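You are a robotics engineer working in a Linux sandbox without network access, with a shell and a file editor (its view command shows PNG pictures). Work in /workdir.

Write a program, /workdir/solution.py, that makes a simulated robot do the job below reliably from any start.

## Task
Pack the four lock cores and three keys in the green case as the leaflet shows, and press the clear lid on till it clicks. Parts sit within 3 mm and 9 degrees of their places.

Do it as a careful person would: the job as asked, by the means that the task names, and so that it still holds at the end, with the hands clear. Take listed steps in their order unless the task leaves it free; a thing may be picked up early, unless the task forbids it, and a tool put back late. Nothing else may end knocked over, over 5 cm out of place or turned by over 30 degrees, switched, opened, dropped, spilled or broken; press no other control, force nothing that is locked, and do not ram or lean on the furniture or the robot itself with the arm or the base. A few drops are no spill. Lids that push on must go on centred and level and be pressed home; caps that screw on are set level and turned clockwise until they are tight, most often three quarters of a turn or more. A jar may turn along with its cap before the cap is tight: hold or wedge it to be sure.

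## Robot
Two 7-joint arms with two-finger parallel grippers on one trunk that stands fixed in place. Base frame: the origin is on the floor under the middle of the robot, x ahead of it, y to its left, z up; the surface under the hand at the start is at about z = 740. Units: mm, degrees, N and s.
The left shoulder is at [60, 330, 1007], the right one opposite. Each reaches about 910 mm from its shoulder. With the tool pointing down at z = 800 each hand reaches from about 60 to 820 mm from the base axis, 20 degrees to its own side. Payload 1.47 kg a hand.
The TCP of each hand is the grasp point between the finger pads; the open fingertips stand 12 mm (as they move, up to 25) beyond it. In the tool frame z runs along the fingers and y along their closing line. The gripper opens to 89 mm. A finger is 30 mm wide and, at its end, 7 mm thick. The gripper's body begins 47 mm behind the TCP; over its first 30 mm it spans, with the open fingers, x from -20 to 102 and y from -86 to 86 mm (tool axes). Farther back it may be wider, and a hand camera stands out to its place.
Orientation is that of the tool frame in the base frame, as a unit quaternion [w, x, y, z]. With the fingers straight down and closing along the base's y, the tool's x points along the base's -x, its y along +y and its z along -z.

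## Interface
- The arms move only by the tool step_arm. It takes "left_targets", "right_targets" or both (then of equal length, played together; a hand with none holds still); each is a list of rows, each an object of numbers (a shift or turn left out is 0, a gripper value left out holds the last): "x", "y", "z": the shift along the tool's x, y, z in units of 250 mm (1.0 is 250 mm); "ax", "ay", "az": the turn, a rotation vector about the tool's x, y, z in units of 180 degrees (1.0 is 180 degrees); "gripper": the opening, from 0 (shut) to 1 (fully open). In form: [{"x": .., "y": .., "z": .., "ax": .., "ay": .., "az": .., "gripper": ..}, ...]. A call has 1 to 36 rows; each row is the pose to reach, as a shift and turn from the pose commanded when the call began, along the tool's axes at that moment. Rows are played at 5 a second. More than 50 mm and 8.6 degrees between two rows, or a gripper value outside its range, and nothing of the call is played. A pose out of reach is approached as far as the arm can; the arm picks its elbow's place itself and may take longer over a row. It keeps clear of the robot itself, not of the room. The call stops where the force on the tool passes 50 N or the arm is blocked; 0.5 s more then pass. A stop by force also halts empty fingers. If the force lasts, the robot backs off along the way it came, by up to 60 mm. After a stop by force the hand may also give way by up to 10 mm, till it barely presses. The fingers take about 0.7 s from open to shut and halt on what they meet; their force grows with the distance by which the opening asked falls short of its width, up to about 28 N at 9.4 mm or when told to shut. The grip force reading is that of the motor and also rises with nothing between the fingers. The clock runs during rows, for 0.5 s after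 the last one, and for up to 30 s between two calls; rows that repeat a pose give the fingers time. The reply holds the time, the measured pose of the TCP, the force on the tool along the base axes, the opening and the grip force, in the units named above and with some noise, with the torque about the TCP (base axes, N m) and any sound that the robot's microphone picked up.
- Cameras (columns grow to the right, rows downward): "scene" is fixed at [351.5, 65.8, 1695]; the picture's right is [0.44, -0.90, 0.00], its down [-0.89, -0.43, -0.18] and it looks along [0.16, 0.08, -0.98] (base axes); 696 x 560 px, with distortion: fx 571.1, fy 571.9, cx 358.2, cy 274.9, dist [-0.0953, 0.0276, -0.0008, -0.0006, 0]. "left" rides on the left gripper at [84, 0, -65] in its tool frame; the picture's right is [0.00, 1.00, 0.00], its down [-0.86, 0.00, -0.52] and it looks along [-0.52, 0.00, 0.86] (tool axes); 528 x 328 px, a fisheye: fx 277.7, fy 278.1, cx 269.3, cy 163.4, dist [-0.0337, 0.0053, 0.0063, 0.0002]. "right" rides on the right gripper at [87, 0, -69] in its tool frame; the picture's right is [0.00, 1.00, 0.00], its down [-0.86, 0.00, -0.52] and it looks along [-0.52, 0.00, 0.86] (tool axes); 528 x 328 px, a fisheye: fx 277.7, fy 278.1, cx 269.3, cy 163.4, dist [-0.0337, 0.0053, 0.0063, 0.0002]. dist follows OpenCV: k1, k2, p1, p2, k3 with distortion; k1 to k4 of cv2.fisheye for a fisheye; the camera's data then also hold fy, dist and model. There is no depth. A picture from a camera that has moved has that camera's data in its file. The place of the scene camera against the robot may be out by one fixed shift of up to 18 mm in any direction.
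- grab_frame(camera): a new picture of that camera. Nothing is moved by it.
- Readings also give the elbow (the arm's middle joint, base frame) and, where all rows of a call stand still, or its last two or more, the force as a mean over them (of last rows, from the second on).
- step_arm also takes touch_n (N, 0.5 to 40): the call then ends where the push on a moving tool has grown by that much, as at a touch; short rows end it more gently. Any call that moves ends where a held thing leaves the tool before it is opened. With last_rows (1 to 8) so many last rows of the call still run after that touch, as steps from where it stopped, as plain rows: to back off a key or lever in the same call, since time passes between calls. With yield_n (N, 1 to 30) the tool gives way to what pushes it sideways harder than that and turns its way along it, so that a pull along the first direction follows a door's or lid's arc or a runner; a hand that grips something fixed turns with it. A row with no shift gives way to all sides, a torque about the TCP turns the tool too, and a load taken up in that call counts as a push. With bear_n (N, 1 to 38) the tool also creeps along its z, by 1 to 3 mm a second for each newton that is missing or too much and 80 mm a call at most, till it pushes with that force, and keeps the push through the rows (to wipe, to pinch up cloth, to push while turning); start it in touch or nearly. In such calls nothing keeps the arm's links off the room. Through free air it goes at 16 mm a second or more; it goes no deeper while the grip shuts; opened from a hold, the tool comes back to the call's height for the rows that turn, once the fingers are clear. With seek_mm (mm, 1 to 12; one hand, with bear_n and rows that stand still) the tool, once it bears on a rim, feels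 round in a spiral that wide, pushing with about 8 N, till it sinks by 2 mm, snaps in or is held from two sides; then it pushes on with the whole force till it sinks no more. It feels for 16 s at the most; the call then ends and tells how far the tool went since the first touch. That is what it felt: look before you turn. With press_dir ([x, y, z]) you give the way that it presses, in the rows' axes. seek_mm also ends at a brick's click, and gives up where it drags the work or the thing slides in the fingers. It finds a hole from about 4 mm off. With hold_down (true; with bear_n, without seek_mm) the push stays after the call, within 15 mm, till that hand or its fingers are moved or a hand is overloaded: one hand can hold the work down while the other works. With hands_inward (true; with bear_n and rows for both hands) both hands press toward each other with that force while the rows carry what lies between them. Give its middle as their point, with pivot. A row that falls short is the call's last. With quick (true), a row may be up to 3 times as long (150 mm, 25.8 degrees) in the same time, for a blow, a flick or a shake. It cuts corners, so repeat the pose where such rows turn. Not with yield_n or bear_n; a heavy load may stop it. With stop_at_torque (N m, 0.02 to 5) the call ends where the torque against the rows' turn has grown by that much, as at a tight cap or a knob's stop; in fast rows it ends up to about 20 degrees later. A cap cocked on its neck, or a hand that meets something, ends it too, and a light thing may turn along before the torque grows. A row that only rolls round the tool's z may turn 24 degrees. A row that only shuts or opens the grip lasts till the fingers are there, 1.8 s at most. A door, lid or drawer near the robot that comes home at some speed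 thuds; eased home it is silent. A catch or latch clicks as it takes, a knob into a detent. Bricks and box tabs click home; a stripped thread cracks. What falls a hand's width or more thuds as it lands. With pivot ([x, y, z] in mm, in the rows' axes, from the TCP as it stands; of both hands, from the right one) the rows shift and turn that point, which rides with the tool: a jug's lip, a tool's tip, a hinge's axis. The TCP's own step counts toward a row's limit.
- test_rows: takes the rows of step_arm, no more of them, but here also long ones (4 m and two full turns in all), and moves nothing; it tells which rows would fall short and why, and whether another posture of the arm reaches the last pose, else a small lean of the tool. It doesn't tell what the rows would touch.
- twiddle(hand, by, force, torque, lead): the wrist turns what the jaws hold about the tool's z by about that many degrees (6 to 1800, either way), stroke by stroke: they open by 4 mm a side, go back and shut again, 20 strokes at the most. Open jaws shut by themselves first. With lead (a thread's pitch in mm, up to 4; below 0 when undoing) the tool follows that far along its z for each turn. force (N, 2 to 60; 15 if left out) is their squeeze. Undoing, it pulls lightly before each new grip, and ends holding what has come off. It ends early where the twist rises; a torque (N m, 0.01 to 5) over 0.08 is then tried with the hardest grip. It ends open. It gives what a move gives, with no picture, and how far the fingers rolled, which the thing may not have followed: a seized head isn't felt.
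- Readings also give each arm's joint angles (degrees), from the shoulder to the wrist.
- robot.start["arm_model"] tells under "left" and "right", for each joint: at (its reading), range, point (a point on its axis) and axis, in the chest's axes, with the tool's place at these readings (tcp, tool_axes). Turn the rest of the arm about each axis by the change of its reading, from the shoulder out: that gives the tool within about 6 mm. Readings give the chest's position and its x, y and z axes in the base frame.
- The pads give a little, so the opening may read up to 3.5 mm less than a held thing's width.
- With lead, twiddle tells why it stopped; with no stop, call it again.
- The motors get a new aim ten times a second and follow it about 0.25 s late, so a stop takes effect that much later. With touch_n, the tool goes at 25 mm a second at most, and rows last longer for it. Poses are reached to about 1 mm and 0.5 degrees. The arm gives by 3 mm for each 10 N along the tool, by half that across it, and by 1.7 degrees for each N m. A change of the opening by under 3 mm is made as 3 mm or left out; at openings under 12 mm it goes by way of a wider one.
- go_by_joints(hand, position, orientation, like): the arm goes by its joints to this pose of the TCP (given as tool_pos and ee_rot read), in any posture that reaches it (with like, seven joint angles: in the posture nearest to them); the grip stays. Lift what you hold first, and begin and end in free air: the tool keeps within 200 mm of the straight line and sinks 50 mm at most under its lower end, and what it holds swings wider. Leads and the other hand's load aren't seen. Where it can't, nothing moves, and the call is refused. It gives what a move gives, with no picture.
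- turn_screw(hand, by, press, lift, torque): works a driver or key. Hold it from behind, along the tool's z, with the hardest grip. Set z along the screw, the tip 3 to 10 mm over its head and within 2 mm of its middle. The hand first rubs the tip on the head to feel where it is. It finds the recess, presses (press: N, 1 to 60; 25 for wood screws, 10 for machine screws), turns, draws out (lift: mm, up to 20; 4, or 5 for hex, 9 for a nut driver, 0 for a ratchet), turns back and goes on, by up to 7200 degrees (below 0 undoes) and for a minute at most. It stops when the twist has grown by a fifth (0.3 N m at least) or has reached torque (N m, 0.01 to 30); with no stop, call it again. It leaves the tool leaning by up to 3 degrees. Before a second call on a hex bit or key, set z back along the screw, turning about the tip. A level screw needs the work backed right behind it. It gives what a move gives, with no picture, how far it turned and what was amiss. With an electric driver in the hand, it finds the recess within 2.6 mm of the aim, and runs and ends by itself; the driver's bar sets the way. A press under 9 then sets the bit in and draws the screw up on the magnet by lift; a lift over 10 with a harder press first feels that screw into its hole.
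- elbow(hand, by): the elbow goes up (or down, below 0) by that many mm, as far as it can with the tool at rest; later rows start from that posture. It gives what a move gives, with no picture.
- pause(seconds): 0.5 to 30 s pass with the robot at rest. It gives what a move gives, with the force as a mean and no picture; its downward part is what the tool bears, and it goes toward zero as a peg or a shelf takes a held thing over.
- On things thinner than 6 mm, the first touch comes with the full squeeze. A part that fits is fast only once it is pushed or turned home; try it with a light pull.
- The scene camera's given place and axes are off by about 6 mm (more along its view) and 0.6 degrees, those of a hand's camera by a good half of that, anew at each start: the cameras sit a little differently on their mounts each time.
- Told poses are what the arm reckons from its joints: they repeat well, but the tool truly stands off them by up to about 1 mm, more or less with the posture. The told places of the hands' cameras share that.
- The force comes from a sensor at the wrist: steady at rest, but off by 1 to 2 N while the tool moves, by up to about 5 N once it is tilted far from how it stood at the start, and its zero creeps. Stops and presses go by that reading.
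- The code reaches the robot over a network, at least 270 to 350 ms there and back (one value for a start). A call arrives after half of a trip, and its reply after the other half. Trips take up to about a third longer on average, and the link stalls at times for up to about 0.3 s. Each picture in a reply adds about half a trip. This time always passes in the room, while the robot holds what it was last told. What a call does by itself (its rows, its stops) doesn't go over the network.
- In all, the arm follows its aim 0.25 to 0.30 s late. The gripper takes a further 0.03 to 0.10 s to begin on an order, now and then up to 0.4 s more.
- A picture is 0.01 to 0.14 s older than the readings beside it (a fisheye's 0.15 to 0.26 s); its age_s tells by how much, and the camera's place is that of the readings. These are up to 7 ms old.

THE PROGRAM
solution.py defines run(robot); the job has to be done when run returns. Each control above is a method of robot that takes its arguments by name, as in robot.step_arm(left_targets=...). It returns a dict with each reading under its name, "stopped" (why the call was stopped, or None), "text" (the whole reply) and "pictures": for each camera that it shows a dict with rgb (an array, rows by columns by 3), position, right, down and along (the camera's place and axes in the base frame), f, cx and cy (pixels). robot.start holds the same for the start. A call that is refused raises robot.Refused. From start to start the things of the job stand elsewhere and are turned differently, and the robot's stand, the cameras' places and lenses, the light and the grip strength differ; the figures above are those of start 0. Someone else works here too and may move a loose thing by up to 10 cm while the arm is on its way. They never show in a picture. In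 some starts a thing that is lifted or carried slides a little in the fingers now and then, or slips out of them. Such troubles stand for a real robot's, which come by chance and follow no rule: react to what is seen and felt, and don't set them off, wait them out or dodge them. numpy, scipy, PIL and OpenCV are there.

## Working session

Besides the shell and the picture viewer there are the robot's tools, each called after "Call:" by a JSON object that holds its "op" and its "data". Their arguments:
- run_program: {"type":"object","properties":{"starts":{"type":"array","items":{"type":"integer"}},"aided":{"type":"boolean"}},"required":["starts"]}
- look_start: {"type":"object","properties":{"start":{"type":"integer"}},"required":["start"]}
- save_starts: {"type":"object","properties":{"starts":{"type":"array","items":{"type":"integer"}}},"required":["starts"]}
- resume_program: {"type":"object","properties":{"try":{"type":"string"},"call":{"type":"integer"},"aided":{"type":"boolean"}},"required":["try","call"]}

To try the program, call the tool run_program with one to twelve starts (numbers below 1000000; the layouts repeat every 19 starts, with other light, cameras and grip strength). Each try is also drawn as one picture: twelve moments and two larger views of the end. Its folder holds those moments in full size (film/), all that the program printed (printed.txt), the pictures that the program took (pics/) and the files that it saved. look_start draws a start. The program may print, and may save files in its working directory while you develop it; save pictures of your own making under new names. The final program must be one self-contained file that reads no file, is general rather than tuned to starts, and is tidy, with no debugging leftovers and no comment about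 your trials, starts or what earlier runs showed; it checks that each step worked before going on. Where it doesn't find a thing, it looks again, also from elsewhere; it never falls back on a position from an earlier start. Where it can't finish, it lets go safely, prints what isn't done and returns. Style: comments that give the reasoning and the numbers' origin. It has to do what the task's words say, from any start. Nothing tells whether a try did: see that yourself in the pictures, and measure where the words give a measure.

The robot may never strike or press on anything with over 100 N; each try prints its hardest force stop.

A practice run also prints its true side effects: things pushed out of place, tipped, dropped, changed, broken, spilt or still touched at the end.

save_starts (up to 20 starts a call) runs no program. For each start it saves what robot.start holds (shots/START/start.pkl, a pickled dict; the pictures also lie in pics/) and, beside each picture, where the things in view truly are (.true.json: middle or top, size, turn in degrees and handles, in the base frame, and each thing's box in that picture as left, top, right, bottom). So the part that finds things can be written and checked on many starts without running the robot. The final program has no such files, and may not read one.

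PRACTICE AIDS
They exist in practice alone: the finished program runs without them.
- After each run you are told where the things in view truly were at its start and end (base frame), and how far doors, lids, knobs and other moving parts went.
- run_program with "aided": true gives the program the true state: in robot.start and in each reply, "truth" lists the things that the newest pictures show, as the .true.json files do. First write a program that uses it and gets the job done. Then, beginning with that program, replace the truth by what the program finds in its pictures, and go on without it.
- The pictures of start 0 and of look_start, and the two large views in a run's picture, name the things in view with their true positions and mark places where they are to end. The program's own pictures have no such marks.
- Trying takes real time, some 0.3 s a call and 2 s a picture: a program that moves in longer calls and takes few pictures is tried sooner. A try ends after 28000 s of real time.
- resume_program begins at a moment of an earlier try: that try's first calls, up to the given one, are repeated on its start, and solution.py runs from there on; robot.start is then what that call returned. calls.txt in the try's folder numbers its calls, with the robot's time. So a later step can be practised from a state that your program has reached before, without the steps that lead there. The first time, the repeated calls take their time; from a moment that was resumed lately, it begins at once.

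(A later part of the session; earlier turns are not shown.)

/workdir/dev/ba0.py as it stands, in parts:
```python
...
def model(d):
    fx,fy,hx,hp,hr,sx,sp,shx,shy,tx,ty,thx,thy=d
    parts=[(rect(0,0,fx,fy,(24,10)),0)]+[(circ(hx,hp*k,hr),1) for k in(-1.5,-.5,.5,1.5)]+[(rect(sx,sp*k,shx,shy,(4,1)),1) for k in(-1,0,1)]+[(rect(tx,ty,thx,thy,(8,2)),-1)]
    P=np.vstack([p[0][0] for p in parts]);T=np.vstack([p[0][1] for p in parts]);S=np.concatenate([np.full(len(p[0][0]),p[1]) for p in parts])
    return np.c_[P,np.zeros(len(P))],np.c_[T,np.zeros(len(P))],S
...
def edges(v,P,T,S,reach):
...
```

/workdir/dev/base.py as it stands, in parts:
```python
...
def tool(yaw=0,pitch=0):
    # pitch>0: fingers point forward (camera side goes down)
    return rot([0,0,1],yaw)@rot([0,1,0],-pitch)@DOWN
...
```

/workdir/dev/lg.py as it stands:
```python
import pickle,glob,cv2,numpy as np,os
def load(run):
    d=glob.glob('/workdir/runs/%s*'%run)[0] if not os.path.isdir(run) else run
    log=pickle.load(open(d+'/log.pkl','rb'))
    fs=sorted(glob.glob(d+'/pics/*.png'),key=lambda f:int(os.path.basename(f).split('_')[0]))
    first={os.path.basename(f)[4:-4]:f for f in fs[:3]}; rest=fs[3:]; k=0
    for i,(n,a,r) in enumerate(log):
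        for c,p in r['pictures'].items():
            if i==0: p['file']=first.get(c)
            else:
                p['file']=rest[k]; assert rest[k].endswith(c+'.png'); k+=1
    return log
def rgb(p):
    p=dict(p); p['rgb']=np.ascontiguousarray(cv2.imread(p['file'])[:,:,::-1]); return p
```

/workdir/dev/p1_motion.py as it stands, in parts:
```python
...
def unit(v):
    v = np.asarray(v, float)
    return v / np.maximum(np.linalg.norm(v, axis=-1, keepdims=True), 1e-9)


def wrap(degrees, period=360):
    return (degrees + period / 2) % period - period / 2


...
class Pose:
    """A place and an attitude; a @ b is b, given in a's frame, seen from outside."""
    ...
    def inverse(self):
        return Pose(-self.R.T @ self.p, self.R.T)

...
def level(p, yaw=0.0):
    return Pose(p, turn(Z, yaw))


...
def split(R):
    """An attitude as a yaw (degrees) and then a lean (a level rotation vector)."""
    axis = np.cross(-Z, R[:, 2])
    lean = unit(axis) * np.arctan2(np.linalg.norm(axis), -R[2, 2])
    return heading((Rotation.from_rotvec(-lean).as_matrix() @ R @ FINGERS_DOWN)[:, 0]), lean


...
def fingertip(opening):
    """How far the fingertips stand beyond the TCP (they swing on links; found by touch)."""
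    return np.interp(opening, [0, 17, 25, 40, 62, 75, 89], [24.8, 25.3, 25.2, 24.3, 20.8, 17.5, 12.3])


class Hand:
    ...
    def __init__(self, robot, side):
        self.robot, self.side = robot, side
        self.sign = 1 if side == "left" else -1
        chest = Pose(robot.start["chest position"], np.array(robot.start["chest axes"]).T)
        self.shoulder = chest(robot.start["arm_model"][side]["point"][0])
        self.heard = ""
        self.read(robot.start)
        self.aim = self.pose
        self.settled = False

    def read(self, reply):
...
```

View /workdir/v/o1.png

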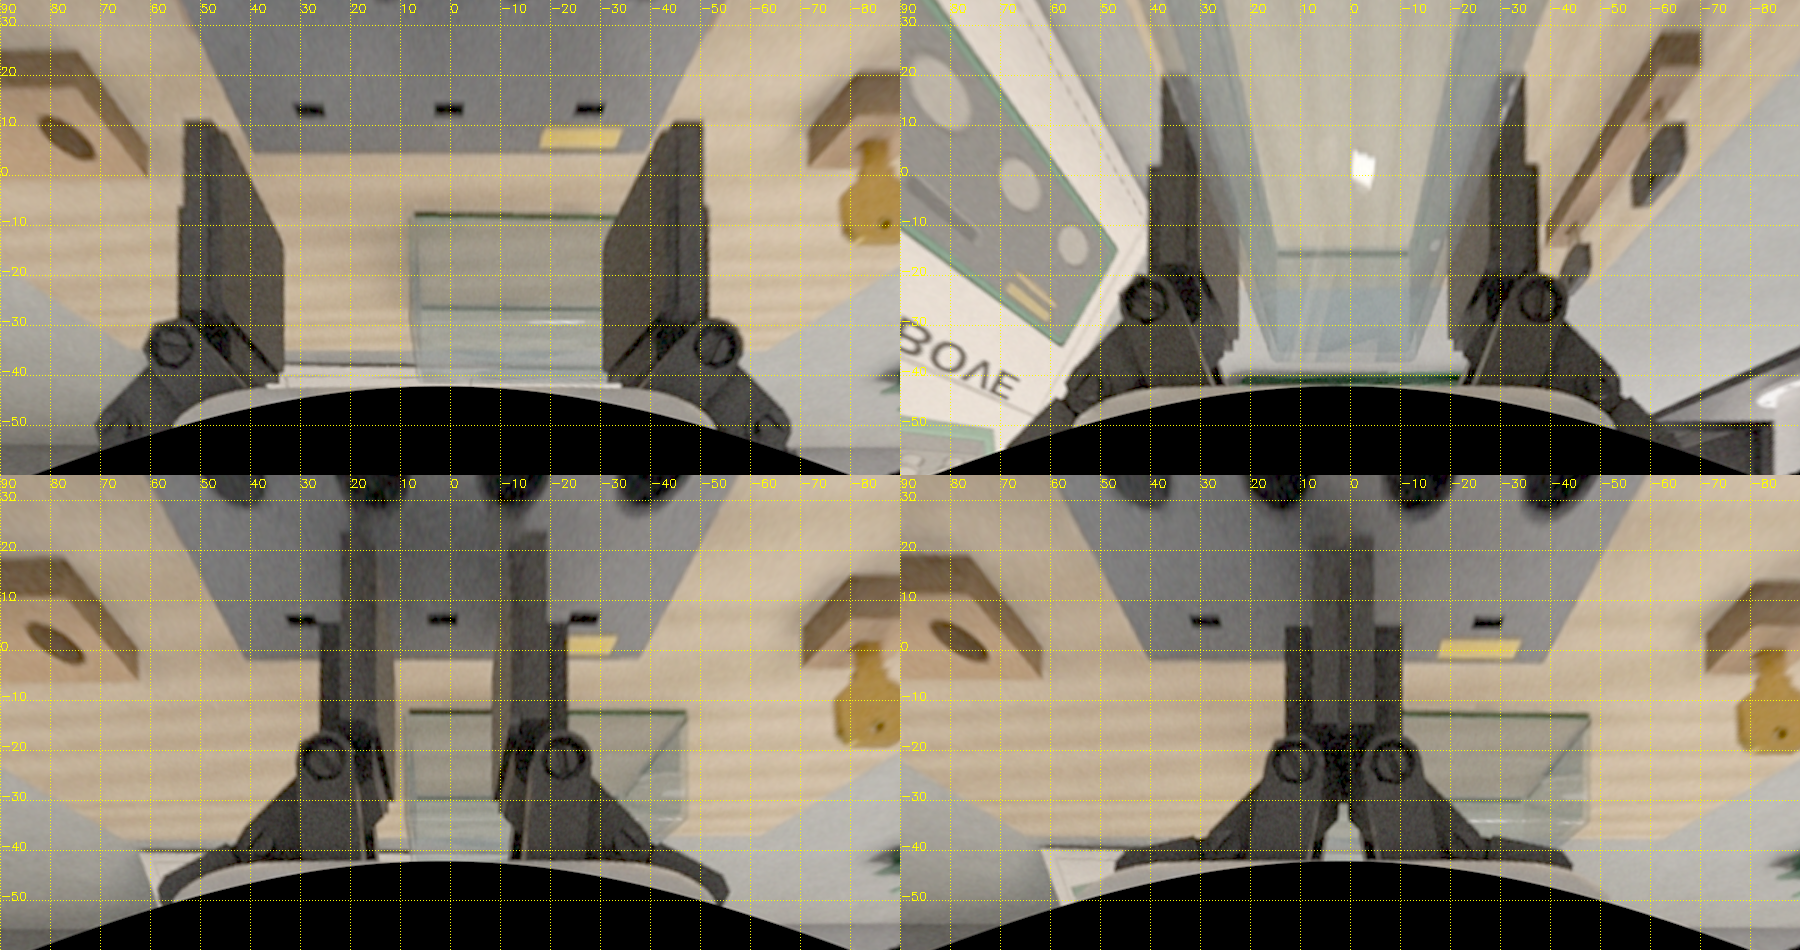

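```bash
cd /workdir/dev; cat > p2_vision.py <<'EOF'


# ---------------------------------------------------------------- pictures

def corners(low, high):
    return np.array(list(itertools.product(*zip(low, high))), float)


def gripper_boxes(opening):
    """The gripper as boxes (low, high) in the tool frame: the finger's end and its shank, the
    links, the body, the camera and the wrist (from the data sheet and the hand's own pictures)."""
    tip, half = fingertip(opening), opening / 2
    boxes = [((-20, -52, -150), (38, 52, -50)), ((66, -18, -100), (104, 18, -47)), ((-45, -45, -260), (45, 45, -120))]
    for near, far, high, low in ((0, 7, 0, 19), (0, 14, 18, 43), (-3, 24, 40, 58), (-3, 46 - half / 10, 56, 100)):
        for side in (-1, 1):
            y0, y1 = sorted((side * (half + near), side * (half + far)))
            boxes.append(((-15, y0, tip - low), (15, y1, tip - high)))
    return boxes


class View:
    """One picture and the camera that took it. fix is the error of the camera's mount."""

    def __init__(self, picture, fix=Pose(), tool=None, opening=None):
        axes = np.array([picture["right"], picture["down"], picture["along"]], float).T
        self.told = Pose(picture["position"], Rotation.from_matrix(axes).as_matrix())
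        self.camera = self.told @ fix
        self.focal = np.array([picture["f"], picture["fy"]], float)
        self.middle = np.array([picture["cx"], picture["cy"]], float)
        self.dist = np.array(picture["dist"], float)
        self.fisheye = picture["model"] == "fisheye"
        # Each camera has its own brightness and cast: scale every channel by its median.
        rgb = cv2.GaussianBlur(np.asarray(picture["rgb"], np.float32), (0, 0), 0.7)
        self.rgb = rgb * np.float32(110 / max(np.median(rgb), 20))
        self.tool = tool
        self.free = np.zeros(rgb.shape[:2], np.uint8)
        self.free[3:-3, 3:-3] = 1
        if tool is not None:
            rows, columns = np.indices(self.free.shape)
            self.free[np.hypot(columns - self.middle[0], rows - self.middle[1]) > 282] = 0  # the lens's rim
            self.free[-22:] = 0  # the gripper's body
            for low, high in gripper_boxes(opening)[3:]:
                self.hide(tool(corners(low, high)))

    def hide(self, points, margin=2):
        """Marks the outline of a solid, given by points on it, as blocking the view."""
        if self.camera.inverse()(points)[:, 2].min() > 5:
            hull = cv2.convexHull(np.round(self.project(points)).astype(np.int32))
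            cv2.fillConvexPoly(self.free, hull, 0)
            cv2.polylines(self.free, [hull], True, 0, 2 * margin + 1)

    def project(self, points):
        q = (np.asarray(points, float) - self.camera.p) @ self.camera.R
        k = self.dist
        if self.fisheye:
            r = np.hypot(q[..., 0], q[..., 1]) + 1e-9
            t = np.arctan2(r, q[..., 2])
            s = np.minimum(t * t, 2)
            flat = q[..., :2] * (t * (1 + s * (k[0] + s * (k[1] + s * (k[2] + s * k[3])))) / r)[..., None]
        else:
            x, y = q[..., 0] / q[..., 2], q[..., 1] / q[..., 2]
            s = np.minimum(x * x + y * y, 1)
            g = 1 + s * (k[0] + s * (k[1] + s * k[4]))
            flat = np.stack([x * g + 2 * k[2] * x * y + k[3] * (s + 2 * x * x),
                             y * g + 2 * k[3] * x * y + k[2] * (s + 2 * y * y)], -1)
        return flat * self.focal + self.middle

    def sample(self, pixels, image=None):
        """The picture's values at these pixels, and whether each is in plain sight."""
        shape = pixels.shape[:-1]
        flat = pixels.astype(np.float32).reshape(-1, 2)
        flat = np.resize(flat, (-(-len(flat) // 1000), 1000, 2))  # remap takes no long rows
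        count = int(np.prod(shape))
        image = self.rgb if image is None else image
        values = cv2.remap(image, flat, None, cv2.INTER_LINEAR).reshape((-1,) + image.shape[2:])[:count]
        seen = cv2.remap(self.free, flat, None, cv2.INTER_NEAREST).ravel()[:count] > 0
        return values.reshape(shape + image.shape[2:]), seen.reshape(shape)

    def from_above(self, frame, low, high, grain):
        """The picture as a map of the frame's xy plane: rows along x, columns along y."""
        x, y = np.meshgrid(np.arange(low[0], high[0], grain), np.arange(low[1], high[1], grain), indexing="ij")
        return self.sample(self.project(frame(np.stack([x, y, 0 * x], -1))))


class Edges:
    """Points on a thing's edges, the edges' directions, and for each whether the picture
    is known to darken (1) or brighten (-1) toward the inside of its loop, or neither (0)."""

    def __init__(self, points, along, shade=0):
        self.points, self.along = np.asarray(points, float), np.asarray(along, float)
        self.shade = np.broadcast_to(shade, len(self.points))

    def __add__(self, other):
        return Edges(np.vstack([self.points, other.points]), np.vstack([self.along, other.along]),
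                     np.r_[self.shade, other.shade])

    def placed(self, pose):
        return Edges(pose(self.points), self.along @ pose.R.T, self.shade)


def line(a, b, count, shade=0):
    a, b = np.array(a, float), np.array(b, float)
    return Edges(a + np.outer(np.arange(1, count + 1) / (count + 1), b - a), np.tile(unit(b - a), (count, 1)), shade)


def rectangle(middle, half, counts, shade=0):
    ring = np.array(middle, float) + [(sx * half[0], sy * half[1], 0) for sx, sy in ((1, -1), (1, 1), (-1, 1), (-1, -1))]
    sides = [line(ring[i], ring[(i + 1) % 4], counts[(i + 1) % 2], shade) for i in range(4)]
    return sum(sides[1:], sides[0])


def arc(middle, radius, count, first=0.0, span=360.0, shade=0):
    a = np.radians(first + span * (np.arange(count) + 0.5) / count)
    return Edges(np.array(middle, float) + radius * np.c_[np.cos(a), np.sin(a), 0 * a],
                 np.c_[-np.sin(a), np.cos(a), 0 * a], shade)


def edge_profiles(view, edges, offsets):
    """How sharply the picture changes across each edge point, at these offsets (px) from it."""
    pixels = view.project(edges.points)
    along = unit(view.project(edges.points + 0.3 * edges.along) - pixels)
    across = np.stack([-along[..., 1], along[..., 0]], -1)
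    middle = pixels[..., None, :] + offsets[:, None] * across[..., None, :]
    ahead, seen_ahead = view.sample(middle + 0.75 * across[..., None, :])
    behind, seen_behind = view.sample(middle - 0.75 * across[..., None, :])
    change, shade = ahead - behind, edges.shade[:, None]
    sharp = np.where(shade == 0, np.sqrt((change ** 2).mean(-1)), shade * change.mean(-1))
    return pixels, across, sharp, (seen_ahead & seen_behind).all(-1)


def find_edges(view, edges, reach):
    """The clearest edge within reach (px) of each point: its pixel, its normal, whether it
    was found and whether the point is in sight."""
    offsets = np.arange(-reach - 0.5, reach + 0.6, 0.5)
    pixels, across, sharp, seen = edge_profiles(view, edges, offsets)
    peaks = (sharp[:, 1:-1] >= sharp[:, :-2]) & (sharp[:, 1:-1] > sharp[:, 2:])
    best = (peaks * sharp[:, 1:-1] * (1 - 0.5 * (offsets[1:-1] / reach) ** 2)).argmax(1) + 1
    a, b, c = (sharp[np.arange(len(best)), best + i] for i in (-1, 0, 1))
    offset = offsets[best] + 0.25 * (a - c) / np.minimum(a - 2 * b + c, -1e-6)
    return pixels + offset[:, None] * across, across, seen & (b >= a) & (b > c) & (b > 3), seen


def fit_edges(views, model, start, doubt, reaches=(4, 2.5, 1.5, 1.5)):
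    """Adjusts numbers until model(numbers, view) lies on the pictures' edges. doubt is how far
    each may be from start. Returns them, and the share of the points in sight that agree."""
    numbers, start, doubt = np.array(start, float), np.array(start, float), np.array(doubt, float)
    for reach in reaches:
        found = [find_edges(view, model(numbers, view), reach) for view in views]

        def misses(trial):
            return np.concatenate([((view.project(model(trial, view).points) - pixels) * across).sum(1)[good]
                                   for view, (pixels, across, good, _) in zip(views, found)])

        def residuals(trial):
            miss = misses(trial)
            scale = reach / 4  # misses beyond this count less and less
            return np.r_[np.sign(miss) * scale * np.sqrt(np.log1p((miss / scale) ** 2)), 0.5 * (trial - start) / doubt]

        numbers = least_squares(residuals, numbers, x_scale=doubt, diff_step=None, max_nfev=12).x
    in_sight = sum(seen.sum() for *_, seen in found)
    return numbers, (np.abs(misses(numbers)) < 0.8).sum() / max(in_sight, 15)


# ---------------------------------------------------------------- the kit

# Sizes are in mm, measured in calibrated close-ups. The case's frame has its origin in the
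# middle of the foam's top, x from the cores' row to the keys' row, y to the left.
TABLE, BOARD, FOAM = 740.0, 749.0, 776.0  # heights of the tops
HOLES = [np.array([-12.0, y, 0]) for y in (42, 14, -14, -42)]
SLOTS = [np.array([15.0, y, 0]) for y in (38, 0, -38)]  # black, black, brass (by the yellow tag)
CASE_EDGES = sum([arc(hole, 7.3, 16, shade=1) for hole in HOLES]
                 + [rectangle(slot, (1.4, 4), (2, 5), 1) for slot in SLOTS]
                 + [rectangle((21.75, -38, 0), (2.4, 11.2), (2, 8), -1)],
                 rectangle((0, 0, 0), (26, 59), (10, 20)))
BOARD_HALF, CASE_ON_BOARD = (130, 230), (-50, 0)


def find_board(view):
    """The wooden board in the scene camera's picture, or None. Wood is the one large thing
    that is much redder than it is blue."""
    low, grain = np.array([250.0, -650.0]), 3.0
    rgb, seen = view.from_above(level((0, 0, BOARD)), low, (1100, 650), grain)
    warmth = np.log((rgb[..., 0] + 5) / (rgb[..., 2] + 5))
    wood = (seen & (warmth > np.median(warmth[seen]) + 0.3) & (rgb[..., 0] > rgb[..., 1])).astype(np.uint8)
    count, labels, stats, _ = cv2.connectedComponentsWithStats(cv2.morphologyEx(wood, cv2.MORPH_OPEN, np.ones((3, 3))))
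    if count < 2:
        return None
    patch = np.argwhere(labels == 1 + stats[1:, cv2.CC_STAT_AREA].argmax()) * grain + low
    middle, size, angle = cv2.minAreaRect(patch.astype(np.float32))
    if size[0] > size[1]:
        size, angle = size[::-1], angle + 90
    if np.abs(np.array(size) / 2 - BOARD_HALF).max() > 20:
        return None
    return level((*middle, BOARD), wrap(angle, 180))


def spot_case(view, guess, reach=45):
    """A first place for the case: where the picture is darker in the holes and slots than on
    the foam round them, and the foam darker than the tag."""
    marks = np.array(HOLES + SLOTS + [(21.75, -38, 0)])
    inner = marks[:, None] + np.array([[(0, y, 0) for y in np.linspace(-s, s, 4)] for s in [4.5] * 4 + [2.5] * 3 + [8]])
    around = np.array([[(a, 0, 0), (-a, 0, 0), (0, b, 0), (0, -b, 0)] for a, b in [(10, 10)] * 4 + [(4, 7)] * 3 + [(3.5, 14)]])
    steps = np.arange(-reach, reach + 0.1, 1.0)
    shifts = np.stack([*np.meshgrid(steps, steps), np.zeros((len(steps),) * 2)], -1).reshape(-1, 1, 1, 3)
    grey, best = np.log(view.rgb.mean(2) + 8), (0, None)
    for yaw, height in itertools.product((-3, 0, 3), (-6, 0, 6)):
        frame = guess @ level((0, 0, height), yaw)
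        inside, seen = view.sample(view.project(frame(inner + shifts)), grey)
        outside, _ = view.sample(view.project(frame(marks[:, None] + around + shifts)), grey)
        contrast = (np.median(outside, -1) - inside.mean(-1)) * ([1] * 7 + [-1])
        score = (np.clip(contrast, -0.4, 0.4) * seen.all(-1)).mean(-1)
        if score.max() > best[0]:
            best = score.max(), frame @ Pose(shifts[score.argmax(), 0, 0])
    return best[1] if best[0] > 0.2 else None


def fit_case(views, guess, reaches=(4, 2.5, 1.5, 1.5)):
    """The case's pose, and how well its edges agree with the pictures."""
    numbers, agreement = fit_edges(views, lambda n, _: CASE_EDGES.placed(level(n[:3], n[3])),
                                   [*guess.p, guess.yaw], [3, 3, 1, 1], reaches)
    return level(numbers[:3], numbers[3]), agreement


def calibrate(views, guess):
    """The error of a hand camera's mount, from views of the case with the hand turned this
    way and that. Returns it with the case's pose, or None."""
    pairs = []
    for view in views:
        spot = spot_case(view, guess)
        if spot is not None:
            case, agreement = fit_case([view], spot, (6, 4, 2.5, 1.5, 1.5))
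            if agreement > 0.55:
                pairs.append((view, find_edges(view, CASE_EDGES.placed(case), 1.5), case))
    if len(pairs) < 3:
        return None

    def unpack(n):
        return Pose(n[:3], Rotation.from_rotvec(n[3:6], degrees=True).as_matrix()), level(n[6:9], n[9])

    def residuals(n):
        fix, case = unpack(n)
        misses = [n[:6] / [10, 10, 10, 1, 1, 1], [(n[8] - FOAM) / 0.3]]
        for view, (pixels, across, good, _), _ in pairs:
            view.camera = view.told @ fix
            misses.append(((view.project(case(CASE_EDGES.points)) - pixels) * across).sum(1)[good])
        return np.concatenate(misses)

    numbers = least_squares(residuals, [0] * 6 + [*pairs[0][2].p, pairs[0][2].yaw]).x
    numbers = least_squares(residuals, numbers, loss="soft_l1", f_scale=0.5).x
    return unpack(numbers) if np.median(np.abs(residuals(numbers))) < 0.8 else None
EOF
cat > ds.py <<'EOF'
import lg,glob,pickle,numpy as np,cv2,sys,time
src=''.join(open('/workdir/dev/'+f).read() for f in sorted(__import__('os').listdir('/workdir/dev')) if f[0]=='p' and f[1].isdigit() and f.endswith('.py'))
exec(compile(src,'sol','exec'))
RUNS=sorted(glob.glob('/workdir/runs/00[789]_start*'),key=lambda s:int(s.split('start')[1]))+['/workdir/runs/006_start28']
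def toolpose(r,side):
    w,x,y,z=r[side+'_ee_rot']; return Pose(r[side+'_tool_pos'],Rotation.from_quat([x,y,z,w]).as_matrix())
def shots(run):
    L=lg.load(run); out=[]; last=L[0][2]; truth=[]
    for n,a,r in L:
        truth+=r.get('truth',[])
        if n!='grab_frame': last=r; continue
        c=a['camera']; s=dict(tag=r['tag'],cam=c,pic=r['pictures'][c],truth=r.get('truth'))
        if c!='scene': s.update(tool=toolpose(last,c),opening=last[c+'_gripper_width'])
        out.append(s)
    T=[]
    for t in truth:
        if not any(u['name']==t['name'] and np.linalg.norm(np.array(u['centre'])-t['centre'])<6 for u in T): T.append(t)
    return out,T
def view(s,fix=None):
    return View(lg.rgb(s['pic']),fix or Pose(),s.get('tool'),s.get('opening'))
def get(T,n): return [t for t in T if n in t['name']]
def save(f,im): cv2.imwrite('/workdir/v/'+f,np.clip(im,0,255).astype(np.uint8)[:,:,::-1])
def tile(ims,cols):
    h=max(i.shape[0] for i in ims); w=max(i.shape[1] for i in ims)
    W=np.zeros((h*((len(ims)+cols-1)//cols),w*cols,3),np.float32)
    for j,i in enumerate(ims): W[j//cols*h:j//cols*h+i.shape[0],j%cols*w:j%cols*w+i.shape[1]]=i
    return W
def fixes(run):
    f=pickle.load(open('/workdir/dev/fix.pkl','rb'))[run]; return {k:Pose(*v) for k,v in f.items()}
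EOF
cat > t_cal.py <<'EOF'
from ds import *
out={}
for run in RUNS:
    S,T=shots(run); case=np.array(get(T,'core case')[0]['centre'][:2]+[776.]); lf=get(T,'leaflet')
    b=find_board(view(S[0])); line_=[run[-2:],'leaf',lf and (lf[0]['centre'][0]-case[0]-50,lf[0]['centre'][1]-case[1],lf[0]['yaw'])]
    line_+=['board',None if b is None else ((b.p-case)[:2]-[50,0]).round(0).tolist()+[round(float(b.yaw),1)]]
    guess=b@Pose((-50,0,27)); out[run]={}
    for side in('left','right'):
        V=[view(s) for s in S if s['tag']=='calib' and s['cam']==side]; t=time.time()
        r=calibrate(V,guess)
        if r is None: line_+=[side,None]; continue
        fix,c=r; out[run][side]=(fix.p,fix.R); out[run]['case_'+side]=(c.p,c.R)
        line_+=[side[0],len(V),fix.p.round(1).tolist(),Rotation.from_matrix(fix.R).as_rotvec(degrees=True).round(1).tolist(),(c.p-case).round(1).tolist()]
    print(*line_,round(time.time()-t,1))
pickle.dump(out,open('fix.pkl','wb'))
EOF
python3 t_cal.py
```

```text
Traceback (most recent call last):
  File "/workdir/dev/t_cal.py", line 7, in <module>
    guess=b@Pose((-50,0,27)); out[run]={}
          ~^~~~~~~~~~~~~~~~~
TypeError: unsupported operand type(s) for @: 'NoneType' and 'Pose'
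```

```bash
cd /workdir/dev; ls; cat > t_b.py <<'EOF'
from ds import *
ims=[]
for run in RUNS[:12]:
    S,T=shots(run); v=view(S[0])
    rgb,seen=v.from_above(level((0,0,BOARD)),(250,-650),(1100,650),3.0)
    w=np.log((rgb[...,0]+5)/(rgb[...,2]+5)); m=np.median(w[seen])
    print(run[-2:],round(m,2),find_board(v) is not None,end='; ')
    ims.append(np.where(((w>m+0.3)&seen&(rgb[...,0]>rgb[...,1]))[...,None],rgb*[2,1,1],rgb)[::-1,::-1])
save('o1.png',tile(ims,4))
EOF
python3 t_b.py
```

```text
ba0.py
base.py
cam.py
collect.py
ds.py
e1.py
e2.py
e3.py
lg.py
m0.npy
p1_motion.py
p2_vision.py
rec.py
sheet.py
t_cal.py
19 0.15 False; 20 0.13 True; 21 0.01 False; 22 0.13 True; 23 0.08 True; 24 0.11 True; 25 -0.04 False; 26 0.14 False; 27 0.11 True; 29 0.08 False; 30 -0.01 True; 31 0.1 True; 
```

View /workdir/v/o1.png

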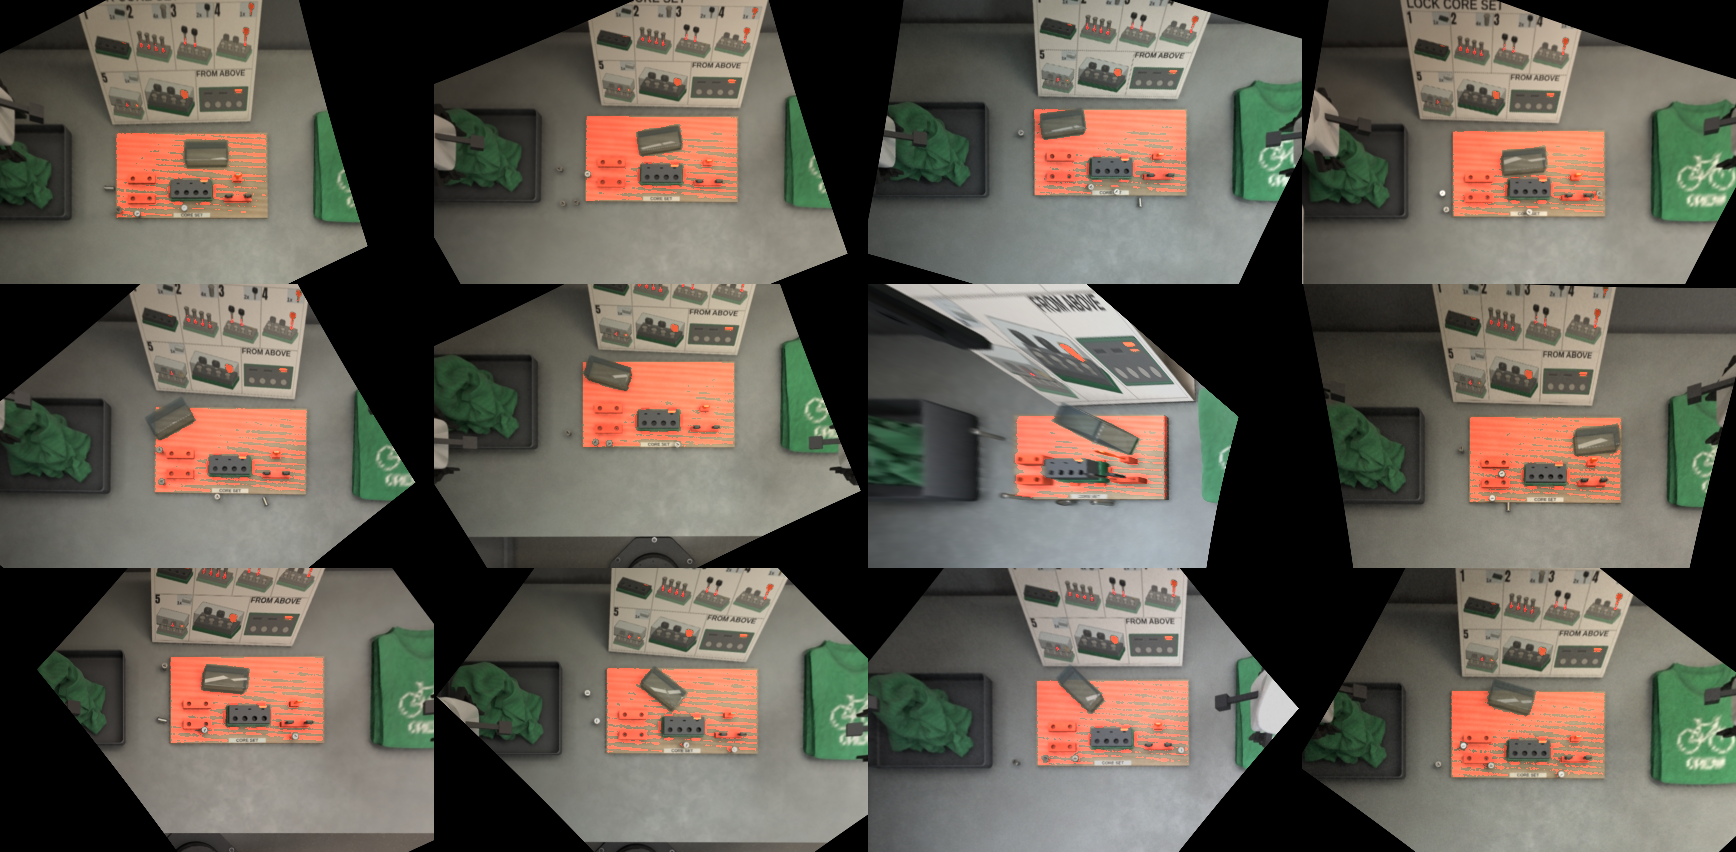

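```bash
cd /workdir/dev; ls -la; cat p1_motion.py
```

```text
total 88
drwxr-xr-x 2 agent agent  4096 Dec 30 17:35 .
drwxr-xr-x 8 agent agent  4096 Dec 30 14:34 ..
-rw-r--r-- 1 agent agent  3252 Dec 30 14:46 ba0.py
-rw-r--r-- 1 agent agent  1761 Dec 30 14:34 base.py
-rw-r--r-- 1 agent agent  2559 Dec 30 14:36 cam.py
-rw-r--r-- 1 agent agent  3044 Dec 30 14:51 collect.py
-rw-r--r-- 1 agent agent  1643 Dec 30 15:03 ds.py
-rw-r--r-- 1 agent agent  1341 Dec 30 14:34 e1.py
-rw-r--r-- 1 agent agent  2027 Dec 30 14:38 e2.py
-rw-r--r-- 1 agent agent  2245 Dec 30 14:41 e3.py
-rw-r--r-- 1 agent agent   676 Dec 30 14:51 lg.py
-rw-r--r-- 1 agent agent   312 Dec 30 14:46 m0.npy
-rw-r--r-- 1 agent agent  8094 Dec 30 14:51 p1_motion.py
-rw-r--r-- 1 agent agent 13238 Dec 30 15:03 p2_vision.py
-rw-r--r-- 1 agent agent   770 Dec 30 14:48 rec.py
-rw-r--r-- 1 agent agent   614 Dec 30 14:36 sheet.py
-rw-r--r-- 1 agent agent   414 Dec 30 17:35 t_b.py
-rw-r--r-- 1 agent agent   938 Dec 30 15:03 t_cal.py
"""Pack four lock cores and three keys in the green case and press its lid on."""
import itertools

import cv2
import numpy as np
from scipy.optimize import least_squares
from scipy.spatial.transform import Rotation

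X, Y, Z = np.eye(3)


class Trouble(Exception):
    """A step did not work; the text says which."""


# ---------------------------------------------------------------- geometry

def turn(axis, degrees):
    return Rotation.from_rotvec(np.radians(degrees) * np.asarray(axis, float)).as_matrix()


def unit(v):
    v = np.asarray(v, float)
    return v / np.maximum(np.linalg.norm(v, axis=-1, keepdims=True), 1e-9)


def wrap(degrees, period=360):
    return (degrees + period / 2) % period - period / 2


def heading(v):
    return np.degrees(np.arctan2(v[1], v[0]))


class Pose:
    """A place and an attitude; a @ b is b, given in a's frame, seen from outside."""

    def __init__(self, p=(0, 0, 0), R=np.eye(3)):
        self.p, self.R = np.array(p, float), np.array(R, float)

    def __matmul__(self, other):
        return Pose(self.p + self.R @ other.p, self.R @ other.R)

    def __call__(self, points):
        return np.asarray(points, float) @ self.R.T + self.p

    def inverse(self):
        return Pose(-self.R.T @ self.p, self.R.T)

    def shifted(self, by):
        return Pose(self.p + by, self.R)

    def toward(self, other, share):
        twist = Rotation.from_matrix(self.R.T @ other.R).as_rotvec()
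        return Pose(self.p + share * (other.p - self.p),
                    self.R @ Rotation.from_rotvec(share * twist).as_matrix())

    def gap(self, other):
        """Distance (mm) and angle (degrees) to another pose."""
        return (np.linalg.norm(other.p - self.p),
                np.degrees(Rotation.from_matrix(self.R.T @ other.R).magnitude()))

    @property
    def yaw(self):
        return heading(self.R[:, 0])


def level(p, yaw=0.0):
    return Pose(p, turn(Z, yaw))


FINGERS_DOWN = np.diag([-1.0, 1.0, -1.0])


def attitude(yaw, pitch=0.0, roll=0.0):
    """Tool attitude. At yaw 0 the fingers close along y and the camera is on the robot's
    side; pitch leans the hand about the closing line, above 0 toward its camera."""
    return turn(Z, yaw) @ turn(X, roll) @ turn(Y, -pitch) @ FINGERS_DOWN


def split(R):
    """An attitude as a yaw (degrees) and then a lean (a level rotation vector)."""
    axis = np.cross(-Z, R[:, 2])
    lean = unit(axis) * np.arctan2(np.linalg.norm(axis), -R[2, 2])
    return heading((Rotation.from_rotvec(-lean).as_matrix() @ R @ FINGERS_DOWN)[:, 0]), lean


# ---------------------------------------------------------------- the arms

FULL_OPENING = 88.8
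REACH = 628  # shoulder to wrist joint; the arm is straight at 649 and is driven to about 638
WRIST_BACK, WRIST_ASIDE = 247, 76  # the wrist joint from the TCP, from the arm model
WRIST_GAP = 25  # the last joint ends about where the camera faces the shoulder: stay this far off


def fingertip(opening):
    """How far the fingertips stand beyond the TCP (they swing on links; found by touch)."""
    return np.interp(opening, [0, 17, 25, 40, 62, 75, 89], [24.8, 25.3, 25.2, 24.3, 20.8, 17.5, 12.3])


class Hand:
    """One arm, driven by poses in the base frame."""

    def __init__(self, robot, side):
        self.robot, self.side = robot, side
        self.sign = 1 if side == "left" else -1
        chest = Pose(robot.start["chest position"], np.array(robot.start["chest axes"]).T)
        self.shoulder = chest(robot.start["arm_model"][side]["point"][0])
        self.heard = ""
        self.read(robot.start)
        self.aim = self.pose
        self.settled = False

    def read(self, reply):
        w, x, y, z = reply[self.side + "_ee_rot"]
        self.pose = Pose(reply[self.side + "_tool_pos"], Rotation.from_quat([x, y, z, w]).as_matrix())
        self.opening = reply[self.side + "_gripper_width"]
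        self.squeeze = reply[self.side + "_finger_force"]
        self.force = np.array(reply[self.side + "_force"], float)
        self.joints = reply[self.side + "_joint angles"]
        self.stopped = reply["stopped"]
        self.heard += str(reply.get("heard", ""))

    def stretch(self, pose):
        """Distance from the shoulder to the wrist joint, with that joint on the near side."""
        wrist = pose.p - WRIST_BACK * pose.R[:, 2] - self.shoulder
        along = wrist @ pose.R[:, 2]
        return np.hypot(along, np.linalg.norm(wrist - along * pose.R[:, 2]) - WRIST_ASIDE)

    def winding(self, pose):
        """The last joint's angle, 0 to 360 from one of its ends to the other."""
        return (split(pose.R)[0] - heading(pose.p - self.shoulder)) % 360

    def reaches(self, pose):
        return self.stretch(pose) < REACH and WRIST_GAP < self.winding(pose) < 360 - WRIST_GAP

    def route(self, start, goal, step, swing=7.5):
        """Poses from start to goal, turning the way round that the last joint allows."""
        (yaw0, lean0), (yaw1, lean1) = split(start.R), split(goal.R)
        spin = wrap(yaw1 - yaw0)
        spin += 360 * round((self.winding(goal) - self.winding(start) - spin) / 360)
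        angle = np.hypot(spin, np.degrees(np.linalg.norm(lean1 - lean0)))
        count = max(1, int(np.ceil(max(start.gap(goal)[0] / step, angle / swing))))
        return [Pose(start.p + t * (goal.p - start.p),
                     Rotation.from_rotvec(lean0 + t * (lean1 - lean0)).as_matrix() @ attitude(yaw0 + t * spin))
                for t in np.arange(1, count + 1) / count]

    def rows(self, poses, opening=None):
        rows = []
        for pose in poses:
            step = self.aim.inverse() @ pose
            values = np.r_[step.p / 250, Rotation.from_matrix(step.R).as_rotvec() / np.pi]
            rows.append(dict(zip(("x", "y", "z", "ax", "ay", "az"), map(float, values))))
            if opening is not None:
                rows[-1]["gripper"] = float(np.clip(opening / FULL_OPENING, 0, 1))
        return rows

    def play(self, poses, opening=None, **options):
        """Runs through the poses; tells whether the arm got to the last one unstopped."""
        self.settled = False
        for first in range(0, len(poses), 36):
            part = poses[first:first + 36]
            self.read(self.robot.step_arm(**{self.side + "_targets": self.rows(part, opening)}, **options))
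            distance, angle = self.pose.gap(part[-1])
            if self.stopped or distance > 5 or angle > 3:
                self.aim = self.pose
                return False
            self.aim = part[-1]
        return True

    def move(self, *goals, opening=None, step=40):
        poses = [self.aim]
        for goal in goals:
            poses += self.route(poses[-1], goal, step)
        if not self.play(poses[1:], opening):
            raise Trouble(f"the {self.side} arm was stopped on its way ({self.stopped})")

    def rest(self):
        """Lets the arm settle. The joints move in steps worth half a millimetre, so the
        record of the commanded pose is drawn only part of the way to each reading."""
        if not self.settled:
            self.read(self.robot.pause(seconds=0.5))
            self.aim = self.aim.toward(self.pose, 1.0 if self.aim.gap(self.pose)[0] > 1.5 else 0.3)
            self.settled = True

    def set_opening(self, opening):
        self.play([self.aim], opening)

    def reset_posture(self, pose):
        """Goes to the pose by the joints, into the plain posture with the elbow up."""
        x, y, z, w = Rotation.from_matrix(pose.R).as_quat()
        like = [-self.sign * heading(pose.p - self.shoulder), 15, 0, 95, 0, 70,
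                self.sign * (self.winding(pose) - 180)]
        self.read(self.robot.go_by_joints(hand=self.side, position=pose.p.tolist(),
                                          orientation=[w, x, y, z], like=[float(a) for a in like]))
        self.aim, self.settled = self.pose, False

    def raise_elbow(self):
        """The elbow drifts sideways over many turns of the hand, which costs reach."""
        if abs(self.joints[2]) > 35:
            self.read(self.robot.elbow(hand=self.side, by=150))
```

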